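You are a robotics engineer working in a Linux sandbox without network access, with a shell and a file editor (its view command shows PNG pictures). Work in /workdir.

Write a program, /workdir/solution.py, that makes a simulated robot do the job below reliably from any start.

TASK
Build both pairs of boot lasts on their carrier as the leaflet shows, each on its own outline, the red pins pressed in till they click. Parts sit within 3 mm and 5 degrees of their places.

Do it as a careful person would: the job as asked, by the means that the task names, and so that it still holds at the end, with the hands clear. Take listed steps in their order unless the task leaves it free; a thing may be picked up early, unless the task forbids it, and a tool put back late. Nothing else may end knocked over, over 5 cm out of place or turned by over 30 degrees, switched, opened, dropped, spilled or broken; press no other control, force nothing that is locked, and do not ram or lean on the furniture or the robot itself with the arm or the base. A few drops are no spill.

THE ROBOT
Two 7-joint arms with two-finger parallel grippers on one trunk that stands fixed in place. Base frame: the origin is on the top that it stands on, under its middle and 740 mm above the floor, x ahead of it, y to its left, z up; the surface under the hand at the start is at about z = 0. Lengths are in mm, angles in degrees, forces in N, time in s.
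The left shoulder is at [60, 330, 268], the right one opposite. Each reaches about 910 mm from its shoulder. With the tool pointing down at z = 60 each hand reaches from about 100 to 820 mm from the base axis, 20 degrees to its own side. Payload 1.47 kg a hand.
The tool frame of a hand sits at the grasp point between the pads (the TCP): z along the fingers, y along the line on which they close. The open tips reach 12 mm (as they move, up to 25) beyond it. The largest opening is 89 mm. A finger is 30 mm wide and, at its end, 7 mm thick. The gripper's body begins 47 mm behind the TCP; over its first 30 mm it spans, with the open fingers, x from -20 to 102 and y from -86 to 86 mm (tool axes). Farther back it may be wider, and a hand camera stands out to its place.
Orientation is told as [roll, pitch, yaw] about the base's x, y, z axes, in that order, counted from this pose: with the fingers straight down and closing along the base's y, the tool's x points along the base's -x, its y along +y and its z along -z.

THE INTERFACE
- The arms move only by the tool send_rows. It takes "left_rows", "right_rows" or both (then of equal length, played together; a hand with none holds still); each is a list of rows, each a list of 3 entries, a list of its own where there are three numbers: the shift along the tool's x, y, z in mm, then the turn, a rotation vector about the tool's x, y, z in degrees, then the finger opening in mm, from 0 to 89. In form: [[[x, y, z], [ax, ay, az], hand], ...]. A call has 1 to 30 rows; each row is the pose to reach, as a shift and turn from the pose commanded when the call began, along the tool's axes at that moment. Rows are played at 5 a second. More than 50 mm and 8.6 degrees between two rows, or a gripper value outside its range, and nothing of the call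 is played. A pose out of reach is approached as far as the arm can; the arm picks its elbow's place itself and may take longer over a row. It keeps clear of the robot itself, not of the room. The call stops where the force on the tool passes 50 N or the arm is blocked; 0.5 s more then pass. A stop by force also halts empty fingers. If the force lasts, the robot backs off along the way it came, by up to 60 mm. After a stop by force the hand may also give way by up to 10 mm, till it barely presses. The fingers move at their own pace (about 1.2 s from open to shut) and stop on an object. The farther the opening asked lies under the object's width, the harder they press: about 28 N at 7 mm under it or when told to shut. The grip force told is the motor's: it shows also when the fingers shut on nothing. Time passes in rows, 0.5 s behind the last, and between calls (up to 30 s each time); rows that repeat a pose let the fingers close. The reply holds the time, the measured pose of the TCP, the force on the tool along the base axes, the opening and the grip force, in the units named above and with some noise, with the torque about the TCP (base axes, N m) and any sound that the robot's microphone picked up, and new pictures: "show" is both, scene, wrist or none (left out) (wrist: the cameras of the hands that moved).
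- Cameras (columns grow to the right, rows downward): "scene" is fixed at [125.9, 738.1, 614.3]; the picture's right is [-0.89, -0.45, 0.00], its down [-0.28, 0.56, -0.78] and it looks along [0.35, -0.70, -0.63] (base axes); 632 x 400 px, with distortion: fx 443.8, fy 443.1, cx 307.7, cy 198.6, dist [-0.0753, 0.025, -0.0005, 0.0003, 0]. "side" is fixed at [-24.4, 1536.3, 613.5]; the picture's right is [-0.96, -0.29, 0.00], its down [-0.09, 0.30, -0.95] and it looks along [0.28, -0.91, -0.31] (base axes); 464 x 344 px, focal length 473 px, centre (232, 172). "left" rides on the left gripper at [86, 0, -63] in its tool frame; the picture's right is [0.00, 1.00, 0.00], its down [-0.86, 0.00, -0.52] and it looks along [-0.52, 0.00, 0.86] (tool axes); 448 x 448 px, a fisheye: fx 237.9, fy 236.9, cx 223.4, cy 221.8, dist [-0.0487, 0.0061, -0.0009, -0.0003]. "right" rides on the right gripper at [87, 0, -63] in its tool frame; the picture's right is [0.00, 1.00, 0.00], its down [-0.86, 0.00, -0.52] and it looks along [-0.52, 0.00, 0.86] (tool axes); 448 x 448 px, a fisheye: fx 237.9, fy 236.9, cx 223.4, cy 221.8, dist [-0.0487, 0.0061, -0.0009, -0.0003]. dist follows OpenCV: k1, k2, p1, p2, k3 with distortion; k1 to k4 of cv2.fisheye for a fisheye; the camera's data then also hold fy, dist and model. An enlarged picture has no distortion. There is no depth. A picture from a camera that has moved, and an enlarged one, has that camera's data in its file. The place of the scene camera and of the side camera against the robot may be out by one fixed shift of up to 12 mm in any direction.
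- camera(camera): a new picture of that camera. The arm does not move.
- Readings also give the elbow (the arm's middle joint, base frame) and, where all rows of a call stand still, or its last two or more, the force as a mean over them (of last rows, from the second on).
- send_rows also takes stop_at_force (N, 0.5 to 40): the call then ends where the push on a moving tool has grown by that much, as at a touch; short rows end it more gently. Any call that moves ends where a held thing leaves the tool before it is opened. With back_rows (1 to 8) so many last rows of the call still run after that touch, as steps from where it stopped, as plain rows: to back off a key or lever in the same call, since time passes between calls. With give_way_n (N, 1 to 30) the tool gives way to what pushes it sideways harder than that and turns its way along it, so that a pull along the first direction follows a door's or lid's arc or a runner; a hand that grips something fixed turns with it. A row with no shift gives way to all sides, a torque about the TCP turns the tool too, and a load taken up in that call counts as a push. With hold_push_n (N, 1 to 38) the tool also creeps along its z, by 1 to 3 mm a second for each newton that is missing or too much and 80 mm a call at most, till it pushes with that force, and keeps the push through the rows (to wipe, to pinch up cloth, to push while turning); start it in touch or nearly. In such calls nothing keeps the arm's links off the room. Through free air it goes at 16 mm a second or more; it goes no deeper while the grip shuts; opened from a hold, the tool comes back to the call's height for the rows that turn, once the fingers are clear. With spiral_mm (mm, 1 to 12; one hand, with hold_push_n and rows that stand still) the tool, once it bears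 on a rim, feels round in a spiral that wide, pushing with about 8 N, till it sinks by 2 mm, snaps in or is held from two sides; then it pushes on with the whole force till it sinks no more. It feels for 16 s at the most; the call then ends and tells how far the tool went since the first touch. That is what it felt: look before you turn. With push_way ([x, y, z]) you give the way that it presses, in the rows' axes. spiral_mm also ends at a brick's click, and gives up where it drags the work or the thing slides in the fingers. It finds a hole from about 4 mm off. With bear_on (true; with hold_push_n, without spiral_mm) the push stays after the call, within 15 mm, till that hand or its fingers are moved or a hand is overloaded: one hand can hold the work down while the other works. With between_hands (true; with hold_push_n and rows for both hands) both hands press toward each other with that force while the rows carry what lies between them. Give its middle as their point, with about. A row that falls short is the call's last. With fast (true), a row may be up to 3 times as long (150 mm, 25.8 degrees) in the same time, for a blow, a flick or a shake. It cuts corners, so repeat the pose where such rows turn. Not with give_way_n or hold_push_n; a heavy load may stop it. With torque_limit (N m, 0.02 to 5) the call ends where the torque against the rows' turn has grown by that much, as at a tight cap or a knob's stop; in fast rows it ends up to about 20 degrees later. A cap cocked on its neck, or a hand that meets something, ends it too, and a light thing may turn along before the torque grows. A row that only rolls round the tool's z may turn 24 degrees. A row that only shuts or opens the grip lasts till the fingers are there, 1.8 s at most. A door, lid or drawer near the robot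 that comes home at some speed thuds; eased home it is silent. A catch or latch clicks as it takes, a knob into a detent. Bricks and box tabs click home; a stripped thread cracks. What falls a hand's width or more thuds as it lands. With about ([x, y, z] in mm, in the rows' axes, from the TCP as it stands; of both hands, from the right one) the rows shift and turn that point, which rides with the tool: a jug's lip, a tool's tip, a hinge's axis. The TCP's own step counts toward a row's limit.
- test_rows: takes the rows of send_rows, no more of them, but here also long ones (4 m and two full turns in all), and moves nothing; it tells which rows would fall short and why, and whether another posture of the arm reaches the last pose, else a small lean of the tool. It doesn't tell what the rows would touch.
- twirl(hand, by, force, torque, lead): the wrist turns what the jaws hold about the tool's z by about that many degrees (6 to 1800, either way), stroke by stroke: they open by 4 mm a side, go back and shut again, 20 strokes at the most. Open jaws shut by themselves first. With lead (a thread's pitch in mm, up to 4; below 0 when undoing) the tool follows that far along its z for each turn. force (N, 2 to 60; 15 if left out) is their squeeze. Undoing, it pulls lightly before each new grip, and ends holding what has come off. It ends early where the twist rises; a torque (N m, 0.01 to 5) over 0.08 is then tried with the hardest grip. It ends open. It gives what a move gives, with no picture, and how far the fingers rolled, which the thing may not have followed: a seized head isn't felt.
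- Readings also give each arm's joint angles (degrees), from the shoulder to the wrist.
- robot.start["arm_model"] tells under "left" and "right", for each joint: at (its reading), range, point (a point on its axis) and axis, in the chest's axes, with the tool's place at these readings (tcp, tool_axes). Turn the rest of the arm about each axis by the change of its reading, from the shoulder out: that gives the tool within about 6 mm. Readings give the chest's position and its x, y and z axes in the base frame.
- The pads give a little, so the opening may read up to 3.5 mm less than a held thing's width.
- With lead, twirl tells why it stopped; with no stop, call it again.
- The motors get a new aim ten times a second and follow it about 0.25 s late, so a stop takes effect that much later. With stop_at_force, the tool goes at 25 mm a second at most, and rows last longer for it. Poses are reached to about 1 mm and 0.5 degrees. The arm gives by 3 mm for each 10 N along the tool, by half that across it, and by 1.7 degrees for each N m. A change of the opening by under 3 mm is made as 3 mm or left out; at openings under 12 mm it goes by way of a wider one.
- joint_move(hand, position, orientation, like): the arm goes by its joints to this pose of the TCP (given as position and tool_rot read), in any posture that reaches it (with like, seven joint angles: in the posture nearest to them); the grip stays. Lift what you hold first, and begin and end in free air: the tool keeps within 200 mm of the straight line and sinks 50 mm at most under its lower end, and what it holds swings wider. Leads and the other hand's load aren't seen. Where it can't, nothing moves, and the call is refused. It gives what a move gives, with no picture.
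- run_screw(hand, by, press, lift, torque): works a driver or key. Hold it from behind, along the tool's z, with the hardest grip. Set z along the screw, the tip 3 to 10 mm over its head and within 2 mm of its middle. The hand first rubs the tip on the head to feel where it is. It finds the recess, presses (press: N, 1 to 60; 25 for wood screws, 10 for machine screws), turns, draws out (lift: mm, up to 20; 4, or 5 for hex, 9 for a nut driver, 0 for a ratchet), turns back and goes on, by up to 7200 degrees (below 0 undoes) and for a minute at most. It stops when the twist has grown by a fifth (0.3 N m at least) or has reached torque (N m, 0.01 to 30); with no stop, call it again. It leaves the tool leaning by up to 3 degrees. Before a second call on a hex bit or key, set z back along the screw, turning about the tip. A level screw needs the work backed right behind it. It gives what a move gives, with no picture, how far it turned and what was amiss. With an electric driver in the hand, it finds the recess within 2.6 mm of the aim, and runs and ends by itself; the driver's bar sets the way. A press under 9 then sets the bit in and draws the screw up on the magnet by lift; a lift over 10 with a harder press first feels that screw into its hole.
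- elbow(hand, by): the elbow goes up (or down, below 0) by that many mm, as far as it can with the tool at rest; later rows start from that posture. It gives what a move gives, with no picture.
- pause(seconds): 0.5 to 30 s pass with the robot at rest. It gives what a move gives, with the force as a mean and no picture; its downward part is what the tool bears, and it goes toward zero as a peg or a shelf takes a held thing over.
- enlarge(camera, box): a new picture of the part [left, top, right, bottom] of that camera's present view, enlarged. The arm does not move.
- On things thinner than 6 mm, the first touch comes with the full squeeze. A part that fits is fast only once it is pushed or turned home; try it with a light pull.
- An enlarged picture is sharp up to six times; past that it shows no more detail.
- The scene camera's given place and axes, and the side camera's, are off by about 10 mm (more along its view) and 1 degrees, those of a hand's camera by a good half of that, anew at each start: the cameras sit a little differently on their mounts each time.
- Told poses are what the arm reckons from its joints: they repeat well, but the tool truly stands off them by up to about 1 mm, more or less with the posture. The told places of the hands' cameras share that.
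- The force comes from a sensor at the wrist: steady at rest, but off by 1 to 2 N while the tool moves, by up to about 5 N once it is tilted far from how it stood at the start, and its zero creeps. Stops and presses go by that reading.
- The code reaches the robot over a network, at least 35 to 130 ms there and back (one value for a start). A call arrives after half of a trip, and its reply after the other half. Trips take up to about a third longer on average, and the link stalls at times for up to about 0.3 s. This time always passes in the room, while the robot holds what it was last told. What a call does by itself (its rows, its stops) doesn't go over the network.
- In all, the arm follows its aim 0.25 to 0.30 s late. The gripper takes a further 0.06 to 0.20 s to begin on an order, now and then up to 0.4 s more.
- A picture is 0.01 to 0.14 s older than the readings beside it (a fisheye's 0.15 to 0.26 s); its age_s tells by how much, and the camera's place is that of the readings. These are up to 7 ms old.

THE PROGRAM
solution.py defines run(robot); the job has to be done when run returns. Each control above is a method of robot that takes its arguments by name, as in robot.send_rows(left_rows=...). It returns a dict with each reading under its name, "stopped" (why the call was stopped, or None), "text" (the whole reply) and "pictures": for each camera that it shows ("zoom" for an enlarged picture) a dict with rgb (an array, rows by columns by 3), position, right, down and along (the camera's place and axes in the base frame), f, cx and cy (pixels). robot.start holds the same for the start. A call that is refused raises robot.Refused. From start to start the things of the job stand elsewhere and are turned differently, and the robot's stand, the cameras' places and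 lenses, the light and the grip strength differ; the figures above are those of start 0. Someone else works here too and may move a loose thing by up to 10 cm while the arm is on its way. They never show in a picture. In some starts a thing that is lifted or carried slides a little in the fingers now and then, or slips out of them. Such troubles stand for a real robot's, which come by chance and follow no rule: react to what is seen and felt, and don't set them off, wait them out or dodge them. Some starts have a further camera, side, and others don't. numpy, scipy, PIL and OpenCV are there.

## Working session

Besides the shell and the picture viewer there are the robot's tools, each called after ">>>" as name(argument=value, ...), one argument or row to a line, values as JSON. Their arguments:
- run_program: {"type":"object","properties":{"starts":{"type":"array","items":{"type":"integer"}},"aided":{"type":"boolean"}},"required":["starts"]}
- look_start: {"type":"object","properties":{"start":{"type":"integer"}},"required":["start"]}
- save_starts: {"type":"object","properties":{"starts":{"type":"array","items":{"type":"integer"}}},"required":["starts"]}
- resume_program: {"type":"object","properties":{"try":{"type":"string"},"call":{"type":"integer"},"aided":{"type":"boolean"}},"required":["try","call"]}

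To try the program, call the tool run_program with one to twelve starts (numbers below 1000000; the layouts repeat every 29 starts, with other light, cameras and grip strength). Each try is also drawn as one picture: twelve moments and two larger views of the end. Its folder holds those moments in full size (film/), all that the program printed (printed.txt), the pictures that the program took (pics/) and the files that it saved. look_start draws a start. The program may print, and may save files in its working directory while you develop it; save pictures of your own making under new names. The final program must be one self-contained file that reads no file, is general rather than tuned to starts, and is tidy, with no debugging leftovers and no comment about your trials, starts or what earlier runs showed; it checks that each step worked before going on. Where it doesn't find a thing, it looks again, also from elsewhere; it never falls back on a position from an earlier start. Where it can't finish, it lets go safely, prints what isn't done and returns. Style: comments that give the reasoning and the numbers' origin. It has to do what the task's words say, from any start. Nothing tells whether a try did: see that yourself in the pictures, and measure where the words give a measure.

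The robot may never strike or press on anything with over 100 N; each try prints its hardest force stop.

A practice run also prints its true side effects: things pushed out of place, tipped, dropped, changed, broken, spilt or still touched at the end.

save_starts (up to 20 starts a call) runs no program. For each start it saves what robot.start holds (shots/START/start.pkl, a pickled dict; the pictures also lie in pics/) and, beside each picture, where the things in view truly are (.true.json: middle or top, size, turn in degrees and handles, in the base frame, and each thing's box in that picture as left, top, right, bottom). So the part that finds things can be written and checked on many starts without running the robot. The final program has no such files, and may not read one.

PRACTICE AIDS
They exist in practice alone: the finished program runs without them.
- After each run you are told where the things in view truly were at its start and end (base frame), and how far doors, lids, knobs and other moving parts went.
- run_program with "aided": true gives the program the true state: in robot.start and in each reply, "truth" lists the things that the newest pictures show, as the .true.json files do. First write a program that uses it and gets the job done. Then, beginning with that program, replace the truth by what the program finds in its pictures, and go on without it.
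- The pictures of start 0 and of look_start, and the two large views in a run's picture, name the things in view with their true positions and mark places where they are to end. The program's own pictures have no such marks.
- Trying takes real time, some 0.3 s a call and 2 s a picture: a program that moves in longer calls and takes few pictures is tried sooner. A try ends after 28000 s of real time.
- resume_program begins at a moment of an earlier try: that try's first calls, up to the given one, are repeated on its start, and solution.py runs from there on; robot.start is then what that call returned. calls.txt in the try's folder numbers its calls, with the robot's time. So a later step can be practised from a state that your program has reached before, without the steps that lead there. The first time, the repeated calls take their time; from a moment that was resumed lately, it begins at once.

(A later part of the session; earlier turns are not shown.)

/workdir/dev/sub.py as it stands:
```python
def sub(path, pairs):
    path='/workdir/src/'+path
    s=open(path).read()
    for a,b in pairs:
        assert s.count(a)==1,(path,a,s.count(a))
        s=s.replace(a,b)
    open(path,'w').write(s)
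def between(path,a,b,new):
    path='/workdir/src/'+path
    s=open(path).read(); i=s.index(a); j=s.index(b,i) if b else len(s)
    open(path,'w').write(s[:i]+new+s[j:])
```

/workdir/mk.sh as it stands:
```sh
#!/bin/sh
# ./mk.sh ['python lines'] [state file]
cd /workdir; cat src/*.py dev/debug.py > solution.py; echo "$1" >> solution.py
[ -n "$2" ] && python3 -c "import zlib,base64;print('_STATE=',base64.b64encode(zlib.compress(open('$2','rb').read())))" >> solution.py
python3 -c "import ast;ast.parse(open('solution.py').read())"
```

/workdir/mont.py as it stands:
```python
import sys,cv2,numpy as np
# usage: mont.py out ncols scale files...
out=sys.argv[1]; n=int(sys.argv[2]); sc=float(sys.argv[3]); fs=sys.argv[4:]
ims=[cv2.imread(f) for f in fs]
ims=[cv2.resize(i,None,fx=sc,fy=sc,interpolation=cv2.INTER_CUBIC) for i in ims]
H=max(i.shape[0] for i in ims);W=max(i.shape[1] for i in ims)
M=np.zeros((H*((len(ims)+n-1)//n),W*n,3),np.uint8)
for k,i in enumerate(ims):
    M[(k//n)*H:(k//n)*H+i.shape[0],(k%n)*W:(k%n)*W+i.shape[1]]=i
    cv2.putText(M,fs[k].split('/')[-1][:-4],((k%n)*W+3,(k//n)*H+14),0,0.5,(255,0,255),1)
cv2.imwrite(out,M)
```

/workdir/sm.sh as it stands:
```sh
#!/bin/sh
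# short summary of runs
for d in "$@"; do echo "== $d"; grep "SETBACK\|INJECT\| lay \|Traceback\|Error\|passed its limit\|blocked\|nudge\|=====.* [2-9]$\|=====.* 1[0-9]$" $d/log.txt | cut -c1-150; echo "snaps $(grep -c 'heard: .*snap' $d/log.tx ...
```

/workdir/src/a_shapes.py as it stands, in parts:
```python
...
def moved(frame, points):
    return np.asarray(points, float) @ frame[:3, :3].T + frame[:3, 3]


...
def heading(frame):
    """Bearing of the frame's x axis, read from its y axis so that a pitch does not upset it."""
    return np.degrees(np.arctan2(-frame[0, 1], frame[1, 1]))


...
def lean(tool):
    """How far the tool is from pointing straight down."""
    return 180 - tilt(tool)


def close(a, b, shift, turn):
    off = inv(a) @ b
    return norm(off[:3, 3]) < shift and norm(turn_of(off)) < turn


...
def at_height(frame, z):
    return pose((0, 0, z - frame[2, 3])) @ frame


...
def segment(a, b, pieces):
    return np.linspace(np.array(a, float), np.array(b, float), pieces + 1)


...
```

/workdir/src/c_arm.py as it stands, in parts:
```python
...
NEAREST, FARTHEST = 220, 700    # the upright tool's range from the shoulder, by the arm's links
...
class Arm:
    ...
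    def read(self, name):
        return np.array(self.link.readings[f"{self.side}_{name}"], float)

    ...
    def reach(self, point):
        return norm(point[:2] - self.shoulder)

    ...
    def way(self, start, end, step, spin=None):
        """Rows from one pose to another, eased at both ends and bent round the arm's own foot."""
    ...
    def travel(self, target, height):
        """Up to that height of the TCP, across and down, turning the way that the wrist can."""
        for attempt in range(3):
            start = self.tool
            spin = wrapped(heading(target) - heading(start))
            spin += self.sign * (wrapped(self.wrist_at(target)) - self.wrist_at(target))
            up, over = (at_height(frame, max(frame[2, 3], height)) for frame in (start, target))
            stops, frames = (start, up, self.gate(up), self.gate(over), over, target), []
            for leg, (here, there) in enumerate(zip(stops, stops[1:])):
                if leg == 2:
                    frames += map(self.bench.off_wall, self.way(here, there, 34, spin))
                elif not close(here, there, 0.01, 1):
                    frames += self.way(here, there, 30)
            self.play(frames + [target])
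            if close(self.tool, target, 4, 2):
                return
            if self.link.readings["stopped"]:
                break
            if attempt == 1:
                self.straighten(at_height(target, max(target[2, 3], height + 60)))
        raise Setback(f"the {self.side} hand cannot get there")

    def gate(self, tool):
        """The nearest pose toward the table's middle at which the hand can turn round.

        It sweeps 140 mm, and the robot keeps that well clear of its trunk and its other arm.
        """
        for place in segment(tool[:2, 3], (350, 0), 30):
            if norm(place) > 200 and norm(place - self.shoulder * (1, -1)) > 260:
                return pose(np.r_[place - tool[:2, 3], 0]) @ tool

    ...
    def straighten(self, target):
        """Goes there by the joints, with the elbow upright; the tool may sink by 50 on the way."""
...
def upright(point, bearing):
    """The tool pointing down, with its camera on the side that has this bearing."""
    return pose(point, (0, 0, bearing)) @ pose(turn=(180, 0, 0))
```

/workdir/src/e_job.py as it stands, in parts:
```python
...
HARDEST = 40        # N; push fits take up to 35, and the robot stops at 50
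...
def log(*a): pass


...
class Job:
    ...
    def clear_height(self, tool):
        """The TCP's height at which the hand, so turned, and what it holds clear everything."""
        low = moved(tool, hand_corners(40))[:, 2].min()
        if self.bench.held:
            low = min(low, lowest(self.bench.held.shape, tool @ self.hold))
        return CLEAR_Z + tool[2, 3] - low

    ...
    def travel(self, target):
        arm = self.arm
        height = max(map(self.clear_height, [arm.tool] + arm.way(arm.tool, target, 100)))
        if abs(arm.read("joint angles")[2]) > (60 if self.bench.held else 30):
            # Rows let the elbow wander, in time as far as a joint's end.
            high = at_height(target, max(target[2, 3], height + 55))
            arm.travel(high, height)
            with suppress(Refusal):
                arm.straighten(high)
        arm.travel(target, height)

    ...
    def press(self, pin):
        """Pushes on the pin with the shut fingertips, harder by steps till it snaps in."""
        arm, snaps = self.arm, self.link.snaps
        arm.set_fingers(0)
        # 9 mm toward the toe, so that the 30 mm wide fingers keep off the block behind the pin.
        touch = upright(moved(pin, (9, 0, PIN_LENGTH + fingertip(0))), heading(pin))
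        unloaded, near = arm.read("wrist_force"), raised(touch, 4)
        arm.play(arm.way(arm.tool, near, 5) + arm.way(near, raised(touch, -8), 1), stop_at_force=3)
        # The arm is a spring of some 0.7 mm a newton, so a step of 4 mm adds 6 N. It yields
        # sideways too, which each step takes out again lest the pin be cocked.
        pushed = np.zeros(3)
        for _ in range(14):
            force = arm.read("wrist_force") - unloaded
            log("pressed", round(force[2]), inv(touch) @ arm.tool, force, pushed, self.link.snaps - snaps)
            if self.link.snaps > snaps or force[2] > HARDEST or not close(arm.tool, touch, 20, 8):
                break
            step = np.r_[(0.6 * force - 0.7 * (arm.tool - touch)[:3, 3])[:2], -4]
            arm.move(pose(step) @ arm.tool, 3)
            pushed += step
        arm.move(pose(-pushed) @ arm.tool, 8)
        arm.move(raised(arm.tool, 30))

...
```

```bash
cd /workdir; for s in 5 7 8 9; do echo == $s $(grep -c INJECT runs/046_start$s/log.txt) $(./sm.sh runs/046_start$s | tail -1); grep SETBACK runs/046_start$s/log.txt | grep -v injected | cut -d' ' -f2- | sed 's/.*SETBACK//' | sort | uniq -c; done; for s in 7 9; do echo == $s; awk '/===== \(.pin., 3\).* 1$/,0' runs/046_start$s/log.txt | grep "INJECT\| lay \|nudge\|spot red.*pin\| grasp " | sed 's/hold .*//; s/  */ /g' | cut -c1-130 | head -9; done; tail -22 runs/046_start5/log.txt | grep -v "J \|fit" | sed 's/  */ /g' | cut -c1-150
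```

```text
== 5 8 snaps 4 in 19 sunk 17
      3  build the part is not where it was
      1  build the part slipped out of the fingers
== 7 7 snaps 3 in 16 sunk 15
      6  build the fingers cannot get at the part
      3  build the fingers did not get round the part
      3  build the part is not where it was
      1  build the part slipped out of the fingers
== 8 8 snaps 4 in 16 sunk 16
      1  build the fingers did not get round the part
      5  build the part is not where it was
      1  build the robot refused: it found no way there; nothing moved
== 9 7 snaps 3 in 18 sunk 15
      1  build the part is not where it was
     11  build the part is out of reach
     13  hover the part is out of reach
      1  hover the robot refused: it found no way there; nothing moved
== 7
551 1012.9 grasp 57.69 right [ 433.1 -402.5 18.1]r[-178.2 -83.1 -128.2] tool [ 402.2 -444.4 33.8]r[180. -59.4 53.6] 
558 1032.9 INJECT 7
566 1041.8 spot red 1 [ 472.7 -445.1 35. ] ('red pin', 0.9903381642512077) [ 455.8 -485.5 1.4]r[-16.3 -66.3 -87.7]
566 1041.8 grasp 55.78 right [ 455.8 -485.5 1.4]r[-16.3 -66.3 -87.7] tool [ 465. -452.3 40.8]r[180. 22.3 74.6] 
569 1051.2 grasp 55.51 right [ 454.4 -481.9 6.4]r[ 1.4 67.7 69.9] tool [ 468.4 -446.7 45.5]r[-180. -30.2 -111.6] 
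578 1071.1 spot red 0 [ 474. -449.7 35. ] ('red pin', 0.9420289855072463) [ 457. -486.5 3.8]r[ 3.9 -72.7 -107.2]
578 1071.1 grasp 56.51 right [ 457. -486.5 3.8]r[ 3.9 -72.7 -107.2] tool [ 465.6 -449.5 39.7]r[180. 27.7 76.8] 
592 1096.4 spot red 0 [ 478.9 -448.8 35. ] ('red pin', 1.0) [ 457.7 -486.3 9.6]r[-33.2 -90. -72.8]
592 1096.4 nudge right [ 437.5 -488.7 30.2]r[180. 0. 60.] [17.5 30.3 0. ]
== 9
571 986.5 spot red 0 [206.1 327.6 35. ] ('red pin', 0.8985507246376812) [166.1 293. 8.2]r[ 20. -89.4 -132. ]
571 986.5 grasp 77.48 right [166.1 293. 8.2]r[ 20. -89.4 -132. ] tool [182.7 334.1 32.3]r[180. -15.6 68. ] 
574 998.3 grasp 77.94 right [166.1 293. 8.2]r[ 0. -89.4 -112. ] tool [182.7 334.1 32.3]r[-180. 15.6 -112. ] 
579 1011.5 grasp 78.40 right [166.1 293. 8.2]r[ 0. -89.4 -112. ] tool [185. 339.7 30.2]r[-180. 0.6 -112. ] 
583 1017.9 grasp 78.76 right [166.1 293. 8.2]r[ 0. -89.4 -112. ] tool [185. 339.7 30.2]r[180. -0.6 68. ] 
586 1026.7 nudge right [185.4 286.8 29.1]r[180. 0. 90.] [ 0. 35. 0.]
594 1046.1 spot red 0 [197.8 328.8 35. ] ('red pin', 0.7294685990338164) [159.8 295.2 1.8]r[107.4 -89.9 135.2]
594 1046.1 grasp 69.36 left [163. 295.1 7. ]r[107.4 -89.9 135.2] tool [187.3 341.8 27.3]r[-180. -60. -117.4] 
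604 1069.6 INJECT 7
728 1325.0 hold [ 12.6 0.8 -54.3]r[ 0.9 -39.3 -0.8] 13.70 0.92
730 1330.2 hold [ 15.8 0.7 -51.6]r[ -2.1 -43.1 3.6] 13.70 0.98
730 1330.2 in [ 2.5 1.6 23.9]r[-0.3 -3.8 33.1] [0.1 0. 0.3]
731 1333.2 STOP stopped in row 11 (left hand): the force on the tool changed by as much as was asked; the 
731 1333.2 sunk [-0.1 -0.4 13.1]r[-0. 0.3 33.1] [0.1 0.1 0.9]
732 1336.2 sunk [ 1.3 -0.2 9.2]r[ 0.2 -0. 33. ] [-0.4 -0.5 4.4]
736 1343.9 seated 1.00 [ 1.1 -0.4 8.9]r[-1.1 1.4 0. ] 3
738 1350.6 STOP stopped in row 18 (left hand): the force on the tool changed by as much as was asked; the 
738 1350.6 pressed 1 [ 0.6 0.8 -0.7]r[-0.2 -0.1 -0. ] [-0.1 0.3 1. ] [0. 0. 0.] 0
739 1352.3 pressed 4 [0.3 0.6 1.1]r[-0.3 -0. -0. ] [-0.4 0.2 4. ] [-0.5 0.7 -4. ] 0
740 1353.9 pressed 8 [0.4 0.3 2.7]r[-0.4 0. -0. ] [-0.8 0.1 8. ] [-1. 1.2 -8. ] 0
741 1355.5 pressed 12 [0.8 0.6 4. ]r[-0.5 0. 0.1] [-1.6 0.7 12.1] [ -1.8 1.4 -12. ] 0
742 1357.2 TEXT heard: snap
742 1357.2 pressed 12 [-0.6 0.3 7.7]r[-0.6 0.1 -0. ] [-0.7 0.5 12.2] [ -3.4 2.2 -16. ] 1
746 1361.7 seated 0.96 [ 3.2 -0.5 0.8]r[-1. -2.4 0.2] 4
```

```bash
cd /workdir; python3 - <<'E'
import glob,re
import numpy as np
rows=[]
for f in sorted(glob.glob('runs/0[34]*/log.txt')):
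    if int(f[5:8])<37: continue
    L=open(f).read().split('\n')
    for i,l in enumerate(L):
        if ' pressed ' in l and l.endswith(' 1'):
            prev=[x for x in L[i-4:i] if ' pressed ' in x][-1]; s=[x for x in L[i:i+12] if ' seated ' in x]
            num=lambda x,k:list(map(float,re.findall(r'-?\d+\.?\d*',x.split(k)[1])))
            a,b=num(prev,'pressed'),num(l,'pressed'); c=num(s[0],'seated') if s else [0]*7
            if len(c)>6: rows.append((a[0],b[0],b[3]-a[3],*c[1:6]))
R=np.array(rows); np.set_printoptions(precision=1,suppress=True,linewidth=150); print(len(R)); print(np.percentile(R,[0,5,25,50,75,95,100],axis=0))
E
python3 mont.py /tmp/m.png 3 0.9 $(ls runs/046_start5/o736* | tail -1) $(ls runs/046_start5/o746* | tail -1) $(ls runs/046_start8/o*red* runs/046_start8/o*pin* 2>/dev/null| sort -V| tail -1) $(ls runs/046_start7/o592*rec* | tail -1) $(ls runs/046_start7/o59[01]*carr* | tail -1) $(ls runs/046_start7/o*rec* | sort -V | tail -1)
```

```text
99
[[10.   0.   1.5 -2.4 -1.4 -2.1 -2.4 -4.4]
 [11.  10.   3.4 -0.6 -0.9 -0.6 -0.9 -3. ]
 [13.  12.   4.  -0.2 -0.4  0.2 -0.3 -1.5]
 [16.  15.   4.2  0.4  0.1  0.8  0.1 -0.6]
 [20.  18.5  4.5  1.1  0.4  1.2  0.6 -0.2]
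 [23.  22.   4.7  1.7  0.9  1.9  1.2  0.8]
 [25.  25.   4.9  3.2  1.3  2.7  2.   1.4]]
```

View /tmp/m.png

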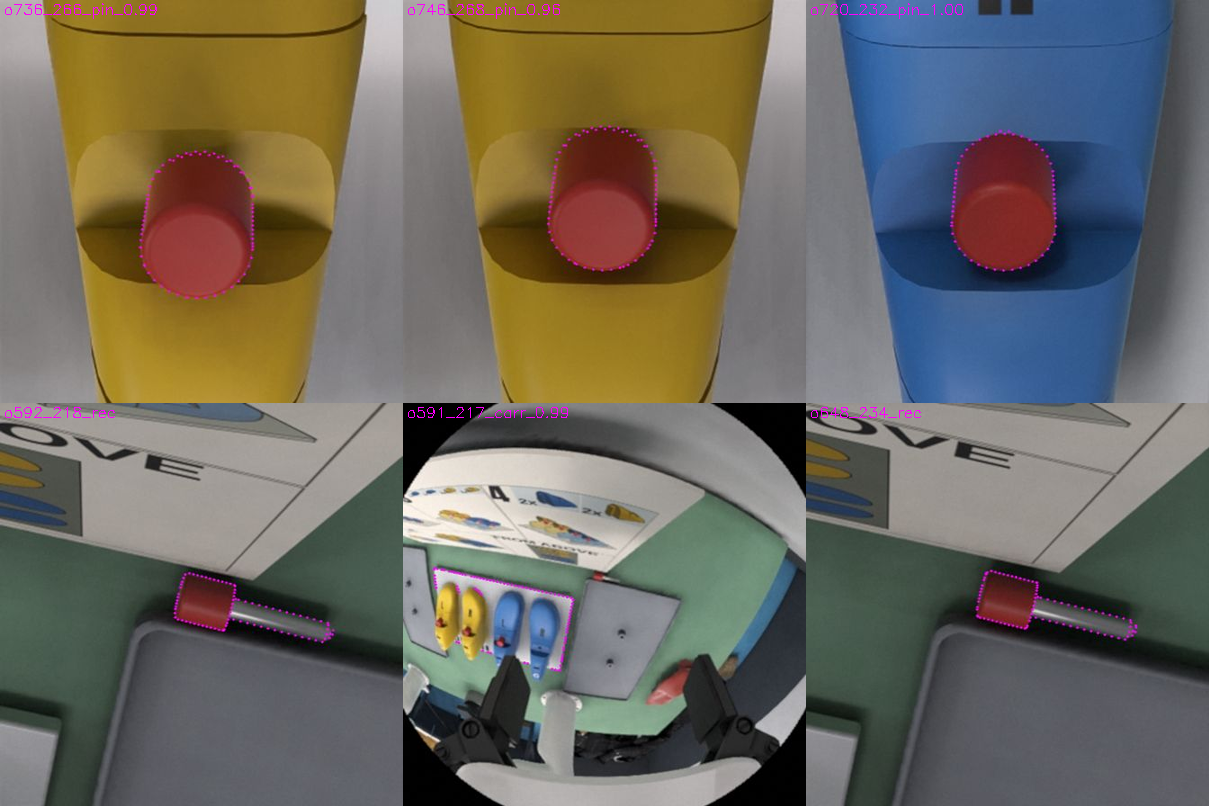

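```bash
cd /workdir; awk '/===== \(.pin., 3\)/{p=1} /===== \(.pin., [012]\)/{p=0} p' runs/046_start5/log.txt | grep "pressed\|seated\|sunk" | sed 's/  */ /g' | cut -c1-150; awk '$1>=604 && $1<=640' runs/046_start9/log.txt | sed 's/hold .*//; s/  */ /g' | cut -c1-140 | head -20;  awk '$1>=592 && $1<=612' runs/046_start7/log.txt | sed 's/hold .*//; s/  */ /g' | cut -c1-140 | head -20
```

```text
655 1182.6 sunk [0.4 0. 8.6]r[ 0. -0.2 0.9] [ 0.5 0.6 -1.1]
659 1187.3 seated 1.00 [-0.7 -0.6 9.1]r[-0.4 0.9 0.1] 2
661 1194.0 pressed 0 [0.5 0.6 0.7]r[-0.1 0.1 0. ] [-0.1 0.2 0.4] [0. 0. 0.] 0
662 1195.6 pressed 5 [ 0.8 -0.3 2.4]r[-0.1 0.2 0.1] [-0.3 -0.3 4.7] [-0.5 0.5 -4. ] 0
663 1197.2 pressed 9 [ 0.8 -0.2 3.7]r[-0.1 0.3 0.1] [-1.1 -1.1 9.1] [-1.2 0.1 -8. ] 0
664 1198.9 pressed 15 [ 1.2 -0.4 5. ]r[-0.1 0.3 0.1] [-1.3 -1.2 14.6] [ -2.5 -0.8 -12. ] 0
665 1200.5 pressed 14 [0.1 0.8 8. ]r[0.1 0.6 0.1] [-0.3 -0.4 13.7] [ -4. -1.9 -16. ] 1
669 1205.0 seated 1.00 [-0.3 -0.7 1.3]r[-0.2 -0.4 0. ] 3
604 1069.6 TEXT heard: thud
604 1069.6 INJECT 7
604 1069.6 SETBACK build injected
604 1069.6 ===== ('pin', 3) red pin 3
605 1076.8 J left [3.6, -39.3, -2.9, 141.0, -2.4, 77.5, 16.3] [345.8, 333.7, 288.1] [-0.3, 0.8, -165.5]
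611 1081.6 fit carrier 1.00 [ 0.5 0.1 -0.1]r[-0. -0. -0.]
612 1081.6 spot red 0 [164.3 253.6 35. ] ('red pin', None) [158. 287.9 3.1]r[-79.3 -89.5 140.1]
612 1081.6 grasp 58.29 right [161.1 287.8 6.9]r[-79.3 -89.5 140.1] tool [136.7 244.3 28.8]r[180. -52.4 60.8] 
613 1088.1 J left [-6.4, -5.7, -33.3, 110.6, -3.1, 74.4, -39.1] [400.9, 629.8, 298.0] [0.2, 0.0, 179.7]
614 1094.1 J right [-11.5, -8.2, 87.2, 157.5, 14.0, -28.2, 3.3] [236.6, 130.7, 185.4] [0.0, 52.4, -119.2]
617 1098.4 TEXT right hand would fall short: row 1, 2, 3 (row 1: the arm would meet the other arm; short by 3.0 mm and 0.0 degrees; no clear
617 1098.4 SETBACK hover the part is out of reach
617 1098.4 grasp 59.26 left [161.1 287.8 6.9]r[ 0. -89.9 60.8] tool [135.4 241.9 27.3]r[180. -59.9 60.8] 
618 1106.7 J right [-22.0, -5.6, -19.1, 111.1, -1.5, 74.2, -40.3] [396.7, -631.5, 298.9] [-0.3, 0.3, 179.7]
619 1110.1 J left [33.2, -114.9, 2.3, 181.1, -32.9, 97.9, 61.2] [235.0, 385.5, 227.1] [0.4, 37.2, -141.8]
619 1110.1 TEXT left hand out of reach, approached as far as the arm can: row 13 (row 13: the arm would meet the robot's body; short by 21.0
620 1111.0 TEXT left hand out of reach, approached as far as the arm can: row 1 (row 1: the arm would meet the robot's body; short by 9.0 mm
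625 1117.6 TEXT left hand would fall short: row 2, 3 (row 2: the arm would meet the robot's body; short by 30.0 mm and 0.0 degrees; another 
625 1117.6 SETBACK hover the part is out of reach
625 1117.6 grasp 61.17 left [161.1 287.8 6.9]r[ 0. -89.9 60.8] tool [138.2 246.8 30. ]r[180. -44.9 60.8] 
592 1096.4 spot red 0 [ 478.9 -448.8 35. ] ('red pin', 1.0) [ 457.7 -486.3 9.6]r[-33.2 -90. -72.8]
592 1096.4 nudge right [ 437.5 -488.7 30.2]r[180. 0. 60.] [17.5 30.3 0. ]
595 1112.6 STOP stopped in row 23 (right hand): the force on the tool changed by as much as was asked; the
596 1114.3 SETBACK build the fingers cannot get at the part
596 1114.3 ===== ('pin', 3) red pin 5
597 1118.0 J right [0.4, 2.2, -6.0, 104.3, 0.0, 73.5, -14.8] [547.9, -378.0, 289.6] [0.2, 0.0, -170.8]
600 1120.0 fit carrier 0.99 [-0. -0.1 0. ]r[-0. 0. 0.]
601 1120.0 spot red 0 [ 479.8 -448.1 35. ] ('red pin', 0.9903381642512077) [ 459.6 -486.7 10.2]r[-134.8 -89.9 29.6]
601 1120.0 grasp 63.63 right [ 459.6 -486.7 10.2]r[-134.8 -89.9 29.6] tool [ 471.9 -441.4 33.1]r[-180. -45.1 -105.3] 
602 1128.3 J right [-8.3, 11.0, 13.7, 125.5, -47.1, 71.4, 137.6] [471.6, -441.2, 138.4] [0.1, 45.0, 75.0]
604 1128.3 fit red pin 0.90 [-0.6 0.6 -0.9]r[-0. 0.7 -0.1]
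605 1132.3 STOP stopped in row 15 (right hand): the force on the tool changed by as much as was asked; the
608 1138.0 STOP stopped in row 10 (right hand): the force on the tool changed by as much as was asked; the
609 1138.0 fit red pin 0.92 [-1.4 -0.3 0. ]r[-0.1 -0.1 -0. ]
610 1139.9 SETBACK build the fingers did not get round the part
610 1139.9 ===== ('pin', 3) red pin 6
610 1139.9 grasp 66.65 right [ 459.6 -487.6 8.1]r[ 6.1 -89.5 -111.5] tool [ 472. -442.5 31.5]r[-180. -44.5 -105.4] 
```

```bash
cd /workdir/dev; python3 - <<'E'
from sub import *
sub('e_job.py',[
('''        pushed = np.zeros(3)
''','''        pushed, clicked = np.zeros(3), False
'''),
('''            if self.link.snaps > snaps or force[2] > HARDEST or not close(arm.tool, touch, 20, 8):
                break
''','''            if clicked or force[2] > HARDEST or not close(arm.tool, touch, 20, 8):
                break
            clicked = self.link.snaps > snaps   # it clicks 2 mm short of home, so one step more
'''),
('''        height = max(map(self.clear_height, [arm.tool] + arm.way(arm.tool, target, 100)))
''','''        height = max(self.clear_height(frame) for end in (arm.tool, target)
                     for frame in [end] + arm.way(end, arm.gate(end), 100))
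'''),
('''high = at_height(target, max(target[2, 3], height + 55))''','''high = arm.gate(at_height(target, max(target[2, 3], height + 55)))''')])
sub('c_arm.py',[
('''            stops, frames = (start, up, self.gate(up), self.gate(over), over, target), []
''','''            gates = (up, over) if close(up, over, 130, 20) and abs(spin) < 90 else map(
                self.gate, (up, over))
            stops, frames = (start, up, *gates, over, target), []
'''),
('''self.straighten(at_height(target, max(target[2, 3], height + 60)))''','''self.straighten(self.gate(at_height(target, max(target[2, 3], height + 60))))'''),
('''its trunk and its other arm.
        """
        for place in segment(tool[:2, 3], (350, 0), 30):
            if norm(place) > 200 and norm(place - self.shoulder * (1, -1)) > 260:
''','''its trunk and its other arm. A
        slanting hand is set upright for it, or the wrist might swing over the arm's own shoulder.
        """
        if lean(tool) > 25:
            tool = upright(np.r_[moved(tool, (0, 0, -120))[:2], tool[2, 3]], heading(tool) + 180)
        for place in segment(tool[:2, 3], (350, 0), 30):
            if (norm(place) > 200 and self.reach(place) > NEAREST - 10
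                    and self.reach(place * (1, -1)) > 260):
''')])
E
cd ..; ./mk.sh "_DROP={'pin':1,'heel piece':1}; _SEED=3"
```

```text
(no output)
```

>>> run_program(
  starts=[2,4,6,9],
)

```text
start 2: the program ran to its end; ended at 1158 s after 621 calls; force stops 0; side effects: none; picture: runs/047_start2/film.png
truly, at the start (base frame, mm): last carrier middle [278.0, -139.0, 14.0], turned -174.0 degrees; yellow heel piece middle [485.0, 177.0, 42.0], turned 2.0 degrees; yellow left forepart middle [242.0, -394.0, 25.0], turned 5.0 degrees; yellow instep block middle [383.0, 75.0, 27.0], turned 2.0 degrees; yellow heel piece middle [468.0, -384.0, 42.0], turned 0.0 degrees; yellow right forepart middle [258.0, 184.0, 25.0], turned -3.0 degrees; yellow instep block middle [371.0, -495.0, 27.0], turned 0.0 degrees; blue heel piece middle [481.0, 73.0, 42.0], turned 0.0 degrees; blue left forepart middle [253.0, -501.0, 26.0], turned 3.0 degrees; blue instep block middle [384.0, 181.0, 27.0], turned 0.0 degrees; blue heel piece middle [469.0, -489.0, 42.0], turned -1.0 degrees; blue right forepart middle [264.0, 78.0, 26.0], turned -4.0 degrees; blue instep block middle [368.0, -389.0, 27.0], turned -1.0 degrees; red lock pin middle [342.0, 129.0, 28.0], turned 89.0 degrees; red lock pin middle [432.0, 127.0, 28.0], turned 89.0 degrees; red lock pin middle [328.0, -443.0, 28.0], turned 92.0 degrees
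truly, at the end (base frame, mm): last carrier middle [278.0, -139.0, 14.0], turned -174.0 degrees; yellow heel piece middle [394.0, -84.0, 49.0], turned -84.0 degrees; yellow left forepart middle [400.0, -154.0, 32.0], turned -84.0 degrees; yellow instep block middle [319.0, -137.0, 64.0], turned -84.0 degrees; yellow heel piece middle [314.0, -92.0, 49.0], turned -84.0 degrees; yellow right forepart middle [324.0, -163.0, 32.0], turned -84.0 degrees; yellow instep block middle [398.0, -128.0, 64.0], turned -84.0 degrees; blue heel piece middle [234.0, -97.0, 49.0], turned -84.0 degrees; blue left forepart middle [240.0, -177.0, 34.0], turned -84.0 degrees; blue instep block middle [240.0, -144.0, 64.0], turned -84.0 degrees; blue heel piece middle [154.0, -105.0, 49.0], turned -84.0 degrees; blue right forepart middle [165.0, -184.0, 34.0], turned -84.0 degrees; blue instep block middle [159.0, -152.0, 64.0], turned -84.0 degrees; red lock pin middle [160.0, -161.0, 52.0], turned 9.0 degrees; red lock pin middle [240.0, -153.0, 52.0], turned -100.0 degrees; red lock pin middle [399.0, -136.0, 52.0], turned 7.0 degrees
solution.py:1575: UserWarning: Gimbal lock detected. Setting third angle to zero since it is not possible to uniquely determine all angles.
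  log("grasp", cost, arm.side, part.frame, "tool", tool, "hold", grasp.hold, grasp.width)
real 1298 calls 621 sim 1158.1

start 4: the program ran to its end; ended at 730 s after 423 calls; force stops 0; side effects: none; picture: runs/047_start4/film.png
truly, at the start (base frame, mm): last carrier middle [351.0, -52.0, 14.0], turned 18.0 degrees; yellow heel piece middle [482.0, 277.0, 42.0], turned 6.0 degrees; yellow left forepart middle [264.0, -283.0, 25.0], turned 8.0 degrees; yellow instep block middle [387.0, 168.0, 27.0], turned 6.0 degrees; yellow heel piece middle [489.0, -261.0, 42.0], turned 3.0 degrees; yellow right forepart middle [255.0, 270.0, 25.0], turned 1.0 degrees; yellow instep block middle [398.0, -377.0, 27.0], turned 3.0 degrees; blue heel piece middle [484.0, 172.0, 42.0], turned 4.0 degrees; blue left forepart middle [281.0, -389.0, 26.0], turned 6.0 degrees; blue instep block middle [382.0, 274.0, 27.0], turned 4.0 degrees; blue heel piece middle [496.0, -366.0, 42.0], turned 2.0 degrees; blue right forepart middle [268.0, 164.0, 26.0], turned 0.0 degrees; blue instep block middle [389.0, -271.0, 27.0], turned 2.0 degrees; red lock pin middle [343.0, 220.0, 28.0], turned 93.0 degrees; red lock pin middle [433.0, 224.0, 28.0], turned 93.0 degrees; red lock pin middle [353.0, -328.0, 28.0], turned 95.0 degrees
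truly, at the end (base frame, mm): last carrier middle [351.0, -52.0, 14.0], turned 18.0 degrees; yellow heel piece middle [251.0, -131.0, 49.0], turned 108.0 degrees; yellow left forepart middle [264.0, -283.0, 25.0], turned 8.0 degrees; yellow instep block middle [387.0, 168.0, 27.0], turned 6.0 degrees; yellow heel piece middle [327.0, -106.0, 49.0], turned 109.0 degrees; yellow right forepart middle [255.0, 270.0, 25.0], turned 1.0 degrees; yellow instep block middle [393.0, -378.0, 27.0], turned 6.0 degrees; blue heel piece middle [404.0, -83.0, 49.0], turned 109.0 degrees; blue left forepart middle [281.0, -389.0, 26.0], turned 6.0 degrees; blue instep block middle [382.0, 274.0, 27.0], turned 4.0 degrees; blue heel piece middle [643.0, -273.0, 18.0], turned 86.0 degrees; blue right forepart middle [268.0, 164.0, 26.0], turned 0.0 degrees; blue instep block middle [387.0, -272.0, 27.0], turned 3.0 degrees; red lock pin middle [343.0, 220.0, 28.0], turned 93.0 degrees; red lock pin middle [433.0, 224.0, 28.0], turned 93.0 degrees; red lock pin middle [353.0, -328.0, 28.0], turned 95.0 degrees
Not done: heel piece of the blue right last, forepart of the yellow left last, forepart of the yellow right last, forepart of the blue left last, forepart of the blue right last, instep block of the yellow left last, instep block of the yellow right last, instep block of the blue left last, instep block of the blue right last, pin of the yellow left last, pin of the yellow right last, pin of the blue left last, pin of the blue right last. The last trouble: the part is not where it was.
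real 767 calls 423 sim 729.6

start 6: the program ran to its end; ended at 1805 s after 916 calls; force stops 1, the hardest at 50 N; side effects: none; picture: runs/047_start6/film.png
truly, at the start (base frame, mm): last carrier middle [372.0, -37.0, 14.0], turned -90.0 degrees; yellow heel piece middle [469.0, 288.0, 42.0], turned 3.0 degrees; yellow left forepart middle [226.0, -277.0, 25.0], turned 2.0 degrees; yellow instep block middle [369.0, 184.0, 27.0], turned 3.0 degrees; yellow heel piece middle [453.0, -278.0, 42.0], turned -3.0 degrees; yellow right forepart middle [242.0, 292.0, 25.0], turned -2.0 degrees; yellow instep block middle [351.0, -384.0, 27.0], turned -3.0 degrees; blue heel piece middle [466.0, 184.0, 42.0], turned 1.0 degrees; blue left forepart middle [233.0, -385.0, 26.0], turned 0.0 degrees; blue instep block middle [369.0, 291.0, 27.0], turned 1.0 degrees; blue heel piece middle [449.0, -383.0, 42.0], turned -4.0 degrees; blue right forepart middle [42.0, 191.0, 21.0], turned 102.0 degrees; blue instep block middle [352.0, -278.0, 27.0], turned -4.0 degrees; red lock pin middle [327.0, 238.0, 28.0], turned 90.0 degrees; red lock pin middle [417.0, 238.0, 28.0], turned 90.0 degrees; red lock pin middle [310.0, -331.0, 28.0], turned 89.0 degrees
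truly, at the end (base frame, mm): last carrier middle [372.0, -37.0, 14.0], turned -90.0 degrees; yellow heel piece middle [328.0, 3.0, 49.0], turned 0.0 degrees; yellow left forepart middle [398.0, 81.0, 32.0], turned 0.0 degrees; yellow instep block middle [372.0, 82.0, 64.0], turned 0.0 degrees; yellow heel piece middle [328.0, 83.0, 49.0], turned 0.0 degrees; yellow right forepart middle [399.0, 4.0, 32.0], turned 0.0 degrees; yellow instep block middle [374.0, 3.0, 64.0], turned 0.0 degrees; blue heel piece middle [325.0, -77.0, 49.0], turned 0.0 degrees; blue left forepart middle [405.0, -78.0, 34.0], turned 1.0 degrees; blue instep block middle [373.0, -156.0, 64.0], turned 1.0 degrees; blue heel piece middle [325.0, -157.0, 49.0], turned 0.0 degrees; blue right forepart middle [406.0, -154.0, 34.0], turned 0.0 degrees; blue instep block middle [373.0, -76.0, 64.0], turned 1.0 degrees; red lock pin middle [381.0, 83.0, 52.0], turned 89.0 degrees; red lock pin middle [382.0, -76.0, 52.0], turned -48.0 degrees; red lock pin middle [382.0, 3.0, 52.0], turned 63.0 degrees
solution.py:1575: UserWarning: Gimbal lock detected. Setting third angle to zero since it is not possible to uniquely determine all angles.
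  log("grasp", cost, arm.side, part.frame, "tool", tool, "hold", grasp.hold, grasp.width)
real 2076 calls 916 sim 1804.8

start 9: the program ran to its end; ended at 2358 s after 1425 calls; force stops 0; side effects: none; picture: runs/047_start9/film.png
truly, at the start (base frame, mm): last carrier middle [416.0, 34.0, 14.0], turned -80.0 degrees; yellow heel piece middle [453.0, 371.0, 42.0], turned 13.0 degrees; yellow left forepart middle [326.0, -248.0, 25.0], turned 14.0 degrees; yellow instep block middle [373.0, 251.0, 27.0], turned 13.0 degrees; yellow heel piece middle [548.0, -200.0, 42.0], turned 9.0 degrees; yellow right forepart middle [229.0, 334.0, 25.0], turned 8.0 degrees; yellow instep block middle [471.0, -326.0, 27.0], turned 9.0 degrees; blue heel piece middle [469.0, 268.0, 42.0], turned 11.0 degrees; blue left forepart middle [355.0, -351.0, 26.0], turned 12.0 degrees; blue instep block middle [354.0, 355.0, 27.0], turned 11.0 degrees; blue heel piece middle [566.0, -304.0, 42.0], turned 8.0 degrees; blue right forepart middle [256.0, 231.0, 26.0], turned 7.0 degrees; blue instep block middle [450.0, -222.0, 27.0], turned 8.0 degrees; red lock pin middle [323.0, 296.0, 28.0], turned 100.0 degrees; red lock pin middle [411.0, 312.0, 28.0], turned 100.0 degrees; red lock pin middle [420.0, -282.0, 28.0], turned 101.0 degrees
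truly, at the end (base frame, mm): last carrier middle [416.0, 33.0, 14.0], turned -80.0 degrees; yellow heel piece middle [366.0, 65.0, 49.0], turned 10.0 degrees; yellow left forepart middle [422.0, 155.0, 32.0], turned 10.0 degrees; yellow instep block middle [396.0, 152.0, 64.0], turned 9.0 degrees; yellow heel piece middle [352.0, 144.0, 49.0], turned 10.0 degrees; yellow right forepart middle [435.0, 79.0, 32.0], turned 10.0 degrees; yellow instep block middle [410.0, 72.0, 64.0], turned 10.0 degrees; blue heel piece middle [378.0, -15.0, 49.0], turned 10.0 degrees; blue left forepart middle [457.0, -3.0, 34.0], turned 10.0 degrees; blue instep block middle [438.0, -84.0, 64.0], turned 10.0 degrees; blue heel piece middle [392.0, -93.0, 49.0], turned 10.0 degrees; blue right forepart middle [472.0, -77.0, 34.0], turned 10.0 degrees; blue instep block middle [424.0, -6.0, 64.0], turned 10.0 degrees; red lock pin middle [432.0, -5.0, 52.0], turned 126.0 degrees; red lock pin middle [419.0, 74.0, 52.0], turned 64.0 degrees; red lock pin middle [404.0, 153.0, 52.0], turned 141.0 degrees
Not done: pin of the blue right last. The last trouble: it is nowhere to be seen.
real 2318 calls 1425 sim 2357.9
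```

```bash
cd /workdir; for s in 2 4 6 9; do echo == $s $(grep -c INJECT runs/047_start$s/log.txt) $(./sm.sh runs/047_start$s | tail -1); grep SETBACK runs/047_start$s/log.txt | grep -v injected | sed 's/.*SETBACK//' | sort | uniq -c; done; awk '/===== \(.heel piece., 3\).* 1$/,0' runs/047_start4/log.txt | grep "INJECT\| lay \|nudge\|spot blue.*heel\| grasp \|fit blue heel\|SETB" | sed 's/hold .*//; s/  */ /g' | cut -c1-130 | head -20; echo; awk '/===== \(.pin., 0\).* 1$/,0' runs/047_start9/log.txt | grep "INJECT\| lay \|nudge\|SETB\|=====" | sed 's/hold .*//; s/  */ /g' | cut -c1-100 | head -24; grep -B3 "passed its limit" runs/047_start6/log.txt | cut -c1-140
```

```text
== 2 8 snaps 4 in 16 sunk 16
== 4 4 snaps 0 in 9 sunk 3
      1  build the fingers did not get round the part
      1  build the part does not find its way in
      9  build the part is not where it was
== 6 8 snaps 4 in 20 sunk 16
      1  build the fingers cannot get at the part
      9  build the part is not where it was
      1  build the part slipped out of the fingers
      8  hover the part is out of reach
== 9 7 snaps 3 in 15 sunk 15
     11  build it is nowhere to be seen
      1  build the part is not where it was
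260 438.7 grasp 76.01 right [ 489.1 -337.1 62.4]r[-96.9 -62.1 98.7] tool [ 453. -346.7 48.5]r[176.7 12.7 91.9] 
264 450.1 fit blue heel piece 0.97 [-1. 0.2 1.1]r[-0.2 0.8 -0.4]
266 455.9 fit blue heel piece 0.74 [-0.1 0.3 -0.2]r[-0.3 -0.5 0.4]
268 459.7 INJECT 3
268 459.7 SETBACK build injected
274 465.8 spot blue 1 [ 456.1 -346. 35. ] ('blue heel piece', 0.9747474747474747) [ 488.2 -337.4 62.5]r[-97.3 -62. 98.4]
275 465.8 grasp 76.18 right [ 488.2 -337.4 62.5]r[-97.3 -62. 98.4] tool [ 452.1 -346.7 48.5]r[-176.5 -12.8 -88.8] 
278 481.3 fit blue heel piece 0.83 [-0.7 -0.6 0.8]r[ 0. -0.1 -0.2]
280 487.1 fit blue heel piece 0.79 [-0.6 0.5 0.1]r[0.7 0.3 0.1]
283 491.6 fit blue heel piece 0.65 [-0.5 0.1 0.1]r[ 0.1 0. -0. ]
284 491.6 fit blue heel piece 0.18 [-7.8 7.8 -2.4]r[ 9.8 7.3 13.5]
284 491.6 fit blue heel piece 0.23 [ 3.5 -5.2 3.8]r[-12.1 -6.5 16.1]
284 491.6 fit blue heel piece 0.38 [-1.5 -1.4 -6.5]r[16.9 8.1 2.3]
284 491.6 fit blue heel piece 0.62 [-1.2 -5. 0.2]r[-0. 0.1 5.1]
284 491.6 fit blue heel piece 0.69 [-0.6 0.5 -0.2]r[ 0.4 0.1 -0. ]
284 491.6 lay 25.01 [ 639.3 -342.1 47. ]r[-179.6 15. -91.1] part [ 677.2 -340. 60. ]r[ 90. -90. -90.]
293 513.5 spot blue 0 [ 637.6 -280.4 35. ] ('blue heel piece', 0.9932659932659933) [ 671.1 -246.2 26.6]r[-94. -10.2 95.4]
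293 513.5 grasp 64.97 right [ 671.1 -246.2 26.6]r[-94. -10.2 95.4] tool [ 644.4 -280.7 34.4]r[ 169.2 18.7 -178.1] 
297 522.6 fit blue heel piece 0.69 [-4.8 -2. -5.3]r[-4.1 6.7 1.5]
297 522.6 grasp 62.00 right [ 676.7 -250.8 28.1]r[-97. -9.1 88.6] tool [ 643.3 -281.4 34.9]r[169.5 29.1 173.5] 

459 896.0 ===== ('pin', 0) red pin 1
484 938.4 INJECT 6
484 938.4 SETBACK build injected
484 938.4 ===== ('pin', 0) red pin 2
532 1016.0 ===== ('pin', 1) red pin 1
561 1057.6 INJECT 5
561 1057.6 SETBACK build injected
561 1057.6 ===== ('pin', 1) red pin 2
606 1130.6 ===== ('pin', 2) red pin 1
613 1143.2 INJECT 6
613 1143.2 SETBACK build injected
613 1143.2 ===== ('pin', 2) red pin 2
658 1213.6 ===== ('pin', 3) red pin 1
707 1287.0 SETBACK build it is nowhere to be seen
707 1287.0 ===== ('pin', 3) red pin 2
773 1382.8 SETBACK build it is nowhere to be seen
773 1382.8 ===== ('pin', 3) red pin 3
839 1481.2 SETBACK build it is nowhere to be seen
839 1481.2 ===== ('pin', 3) red pin 4
908 1580.6 SETBACK build it is nowhere to be seen
908 1580.6 ===== ('pin', 3) red pin 5
974 1682.5 SETBACK build it is nowhere to be seen
974 1682.5 ===== ('pin', 3) red pin 6
1044 1780.6 SETBACK build it is nowhere to be seen
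732 1439.3 pressed 6 [-0.2 -0.1  3.8]r[ 0.4 -0.   0. ] [-0.3  0.   6.5] [-1.2 -1.4 -8. ] 0
733 1441.0 pressed 14 [ 0.5 -1.   4.6]r[ 0.4 -0.   0. ] [-1.8 -1.3 13.6] [ -1.3  -1.4 -12. ] 0
734 1442.7 pressed 19 [ 0.2 -0.9  5.5]r[0.6 0.1 0. ] [-1.9 -1.  18.6] [ -2.7  -2.9 -16. ] 0
735 1444.3    STOP stopped in row 5 (right hand): the force on the tool passed its limit at 50 N (the reading
```

```bash
cd /workdir; awk '$1>=297' runs/047_start4/log.txt | grep "spot blue.*heel\| grasp \|fit blue heel\|SETB" | sed 's/tool .*//; s/  */ /g' | cut -c1-130 | head -12; echo; grep "spot red\|grasp .* 13\.[79]" runs/047_start9/log.txt | sed 's/tool .*//; s/  */ /g' | cut -c1-130 | awk '$1<700' | head -34;  python3 mont.py /tmp/m.png 3 0.9 $(ls runs/047_start4/o*rec* | sort -V | tail -1) $(ls runs/047_start4/o*heel* | sort -V | tail -2) $(ls runs/047_start9/film/* | sort -V | tail -1) $(ls runs/047_start9/o6[6-9]*carr* | sort -V | sed -n '2p;4p')
```

```text
297 522.6 fit blue heel piece 0.69 [-4.8 -2. -5.3]r[-4.1 6.7 1.5]
297 522.6 grasp 62.00 right [ 676.7 -250.8 28.1]r[-97. -9.1 88.6] 
301 527.7 fit blue heel piece 0.62 [-1.6 0.5 -3.1]r[-1.1 3.3 0.7]
301 527.7 SETBACK build the part is not where it was
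307 538.1 spot blue 0 [ 642.2 -278.3 35. ] ('blue heel piece', 1.0) [ 680.1 -251.1 21. ]r[-91.9 -5.9 85.4]
310 538.1 grasp 60.88 right [ 680. -251.1 22.6]r[-91.9 -5.9 85.4] 
314 545.8 fit blue heel piece 0.87 [ 0.3 -4. -0.2]r[-3.3 -0.1 -3.7]
319 551.5 fit blue heel piece 0.82 [-1.5 -2. -3.3]r[-1.8 2.9 0. ]
320 553.2 SETBACK build the fingers did not get round the part
320 553.2 grasp 65.03 right [ 683.1 -253.3 28.6]r[-96.5 -9.8 82.8] 
324 563.1 fit blue heel piece 0.62 [2.9 2.7 1.4]r[ 1.8 -1.5 1.5]
324 563.1 SETBACK build the part is not where it was

 28 37.8 spot red 0 [315.8 295.7 35. ] ('red pin', 0.8454106280193237) [322.4 296.3 11.7]r[-1. 8.9 -0.7]
 29 37.8 spot red 0 [407. 312.4 35. ] ('red pin', 1.0) [409.6 312. 3. ]r[ -0.6 1.6 -12.2]
 57 83.3 spot red 0 [ 416.4 -281.8 35. ] ('red pin', 1.0) [ 419.2 -282. 4.5]r[-0.6 1.1 -1.7]
 58 83.3 spot red 0 [ 507. -264. 35.] ('red pin', 0.8985507246376812) [ 507.6 -264.1 0.2]r[ 0.2 -0.1 0.1]
190 338.1 spot red 0 [ 502. -257.7 35. ] ('red pin', 0.89937106918239) [ 508.3 -263.4 8.3]r[-4.5 2.1 6.2]
245 459.4 spot red 0 [ 508.7 -267.4 35. ] ('red pin', 1.0) [ 508.3 -267. 1.5]r[-5.9 -0.9 3.9]
471 915.5 spot red 0 [ 313.4 -400.7 35. ] None None
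472 915.5 spot red 0 [ 851.6 -118.5 35. ] None None
477 925.4 grasp 50.59 right [ 506.5 -260.3 5. ]r[0. 0. 0.] 
493 950.0 spot red 0 [ 417. -286.8 35. ] ('red pin', 1.0) [ 418.2 -283.8 0.6]r[-1. 0.1 0.3]
494 950.0 spot red 0 [ 856.6 -139.4 35. ] None None
495 950.0 spot red 0 [ 879.6 -122.5 35. ] None None
500 960.3 grasp 50.59 right [ 418.9 -279.3 5. ]r[0. 0. 0.] 
552 1044.6 spot red 0 [317.2 297. 35. ] ('red pin', 1.0) [321.3 296.4 4. ]r[-0.1 1.4 -0.8]
553 1044.6 spot red 0 [408.2 313.5 35. ] ('red pin', 1.0) [410.4 312.5 2.4]r[-0. 0.2 0.6]
554 1044.6 spot red 0 [658.4 141.1 35. ] None None
554 1044.6 grasp 50.13 left [411.4 312.4 5. ]r[0. 0. 0.] 
566 1061.9 spot red 0 [403.9 312.7 35. ] ('red pin', 1.0) [409.4 312. 3.8]r[-0.1 0.5 17.9]
576 1077.4 spot red 0 [708.7 216.3 35. ] None None
576 1077.4 grasp 50.13 left [410.6 312.1 5. ]r[0. 0. 0.] 
606 1130.6 grasp 50.40 left [322.9 296.5 5. ]r[0. 0. 0.] 
618 1147.5 spot red 0 [317. 296.8 35. ] ('red pin', 1.0) [320.6 296.5 1.5]r[ 0.9 0.1 -0.6]
619 1147.5 spot red 0 [647. 154.4 35. ] None None
628 1162.9 grasp 50.41 left [323.2 295.5 5. ]r[0. 0. 0.] 
678 1239.9 spot red 0 [712.7 153.3 35. ] None None
```

View /tmp/m.png

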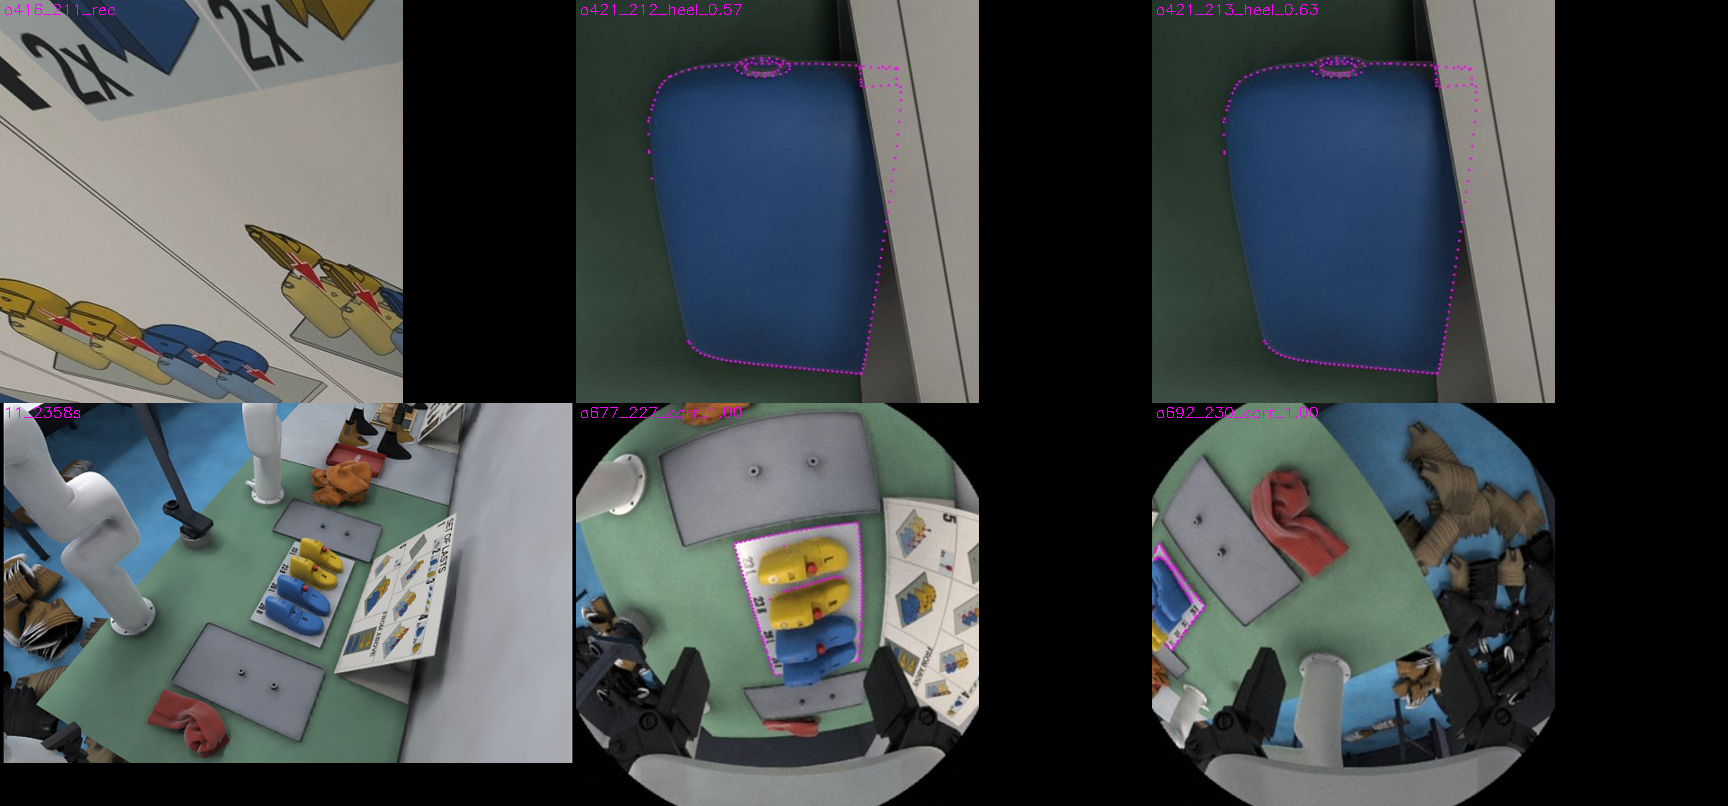

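```bash
cd /workdir; F=""; for d in runs/047_start6 runs/046_start8 runs/046_start5; do for n in $(grep "SETBACK build the part is not where" $d/log.txt | awk '{print $1}'); do f=$(ls $d/o$(printf %03d $n)_* $d/o$(printf %03d $((n-1)))_* 2>/dev/null | sort -V | tail -1); F="$F $f"; done; done; python3 mont.py /tmp/m.png 6 0.55 $F
```

```text
(no output)
```

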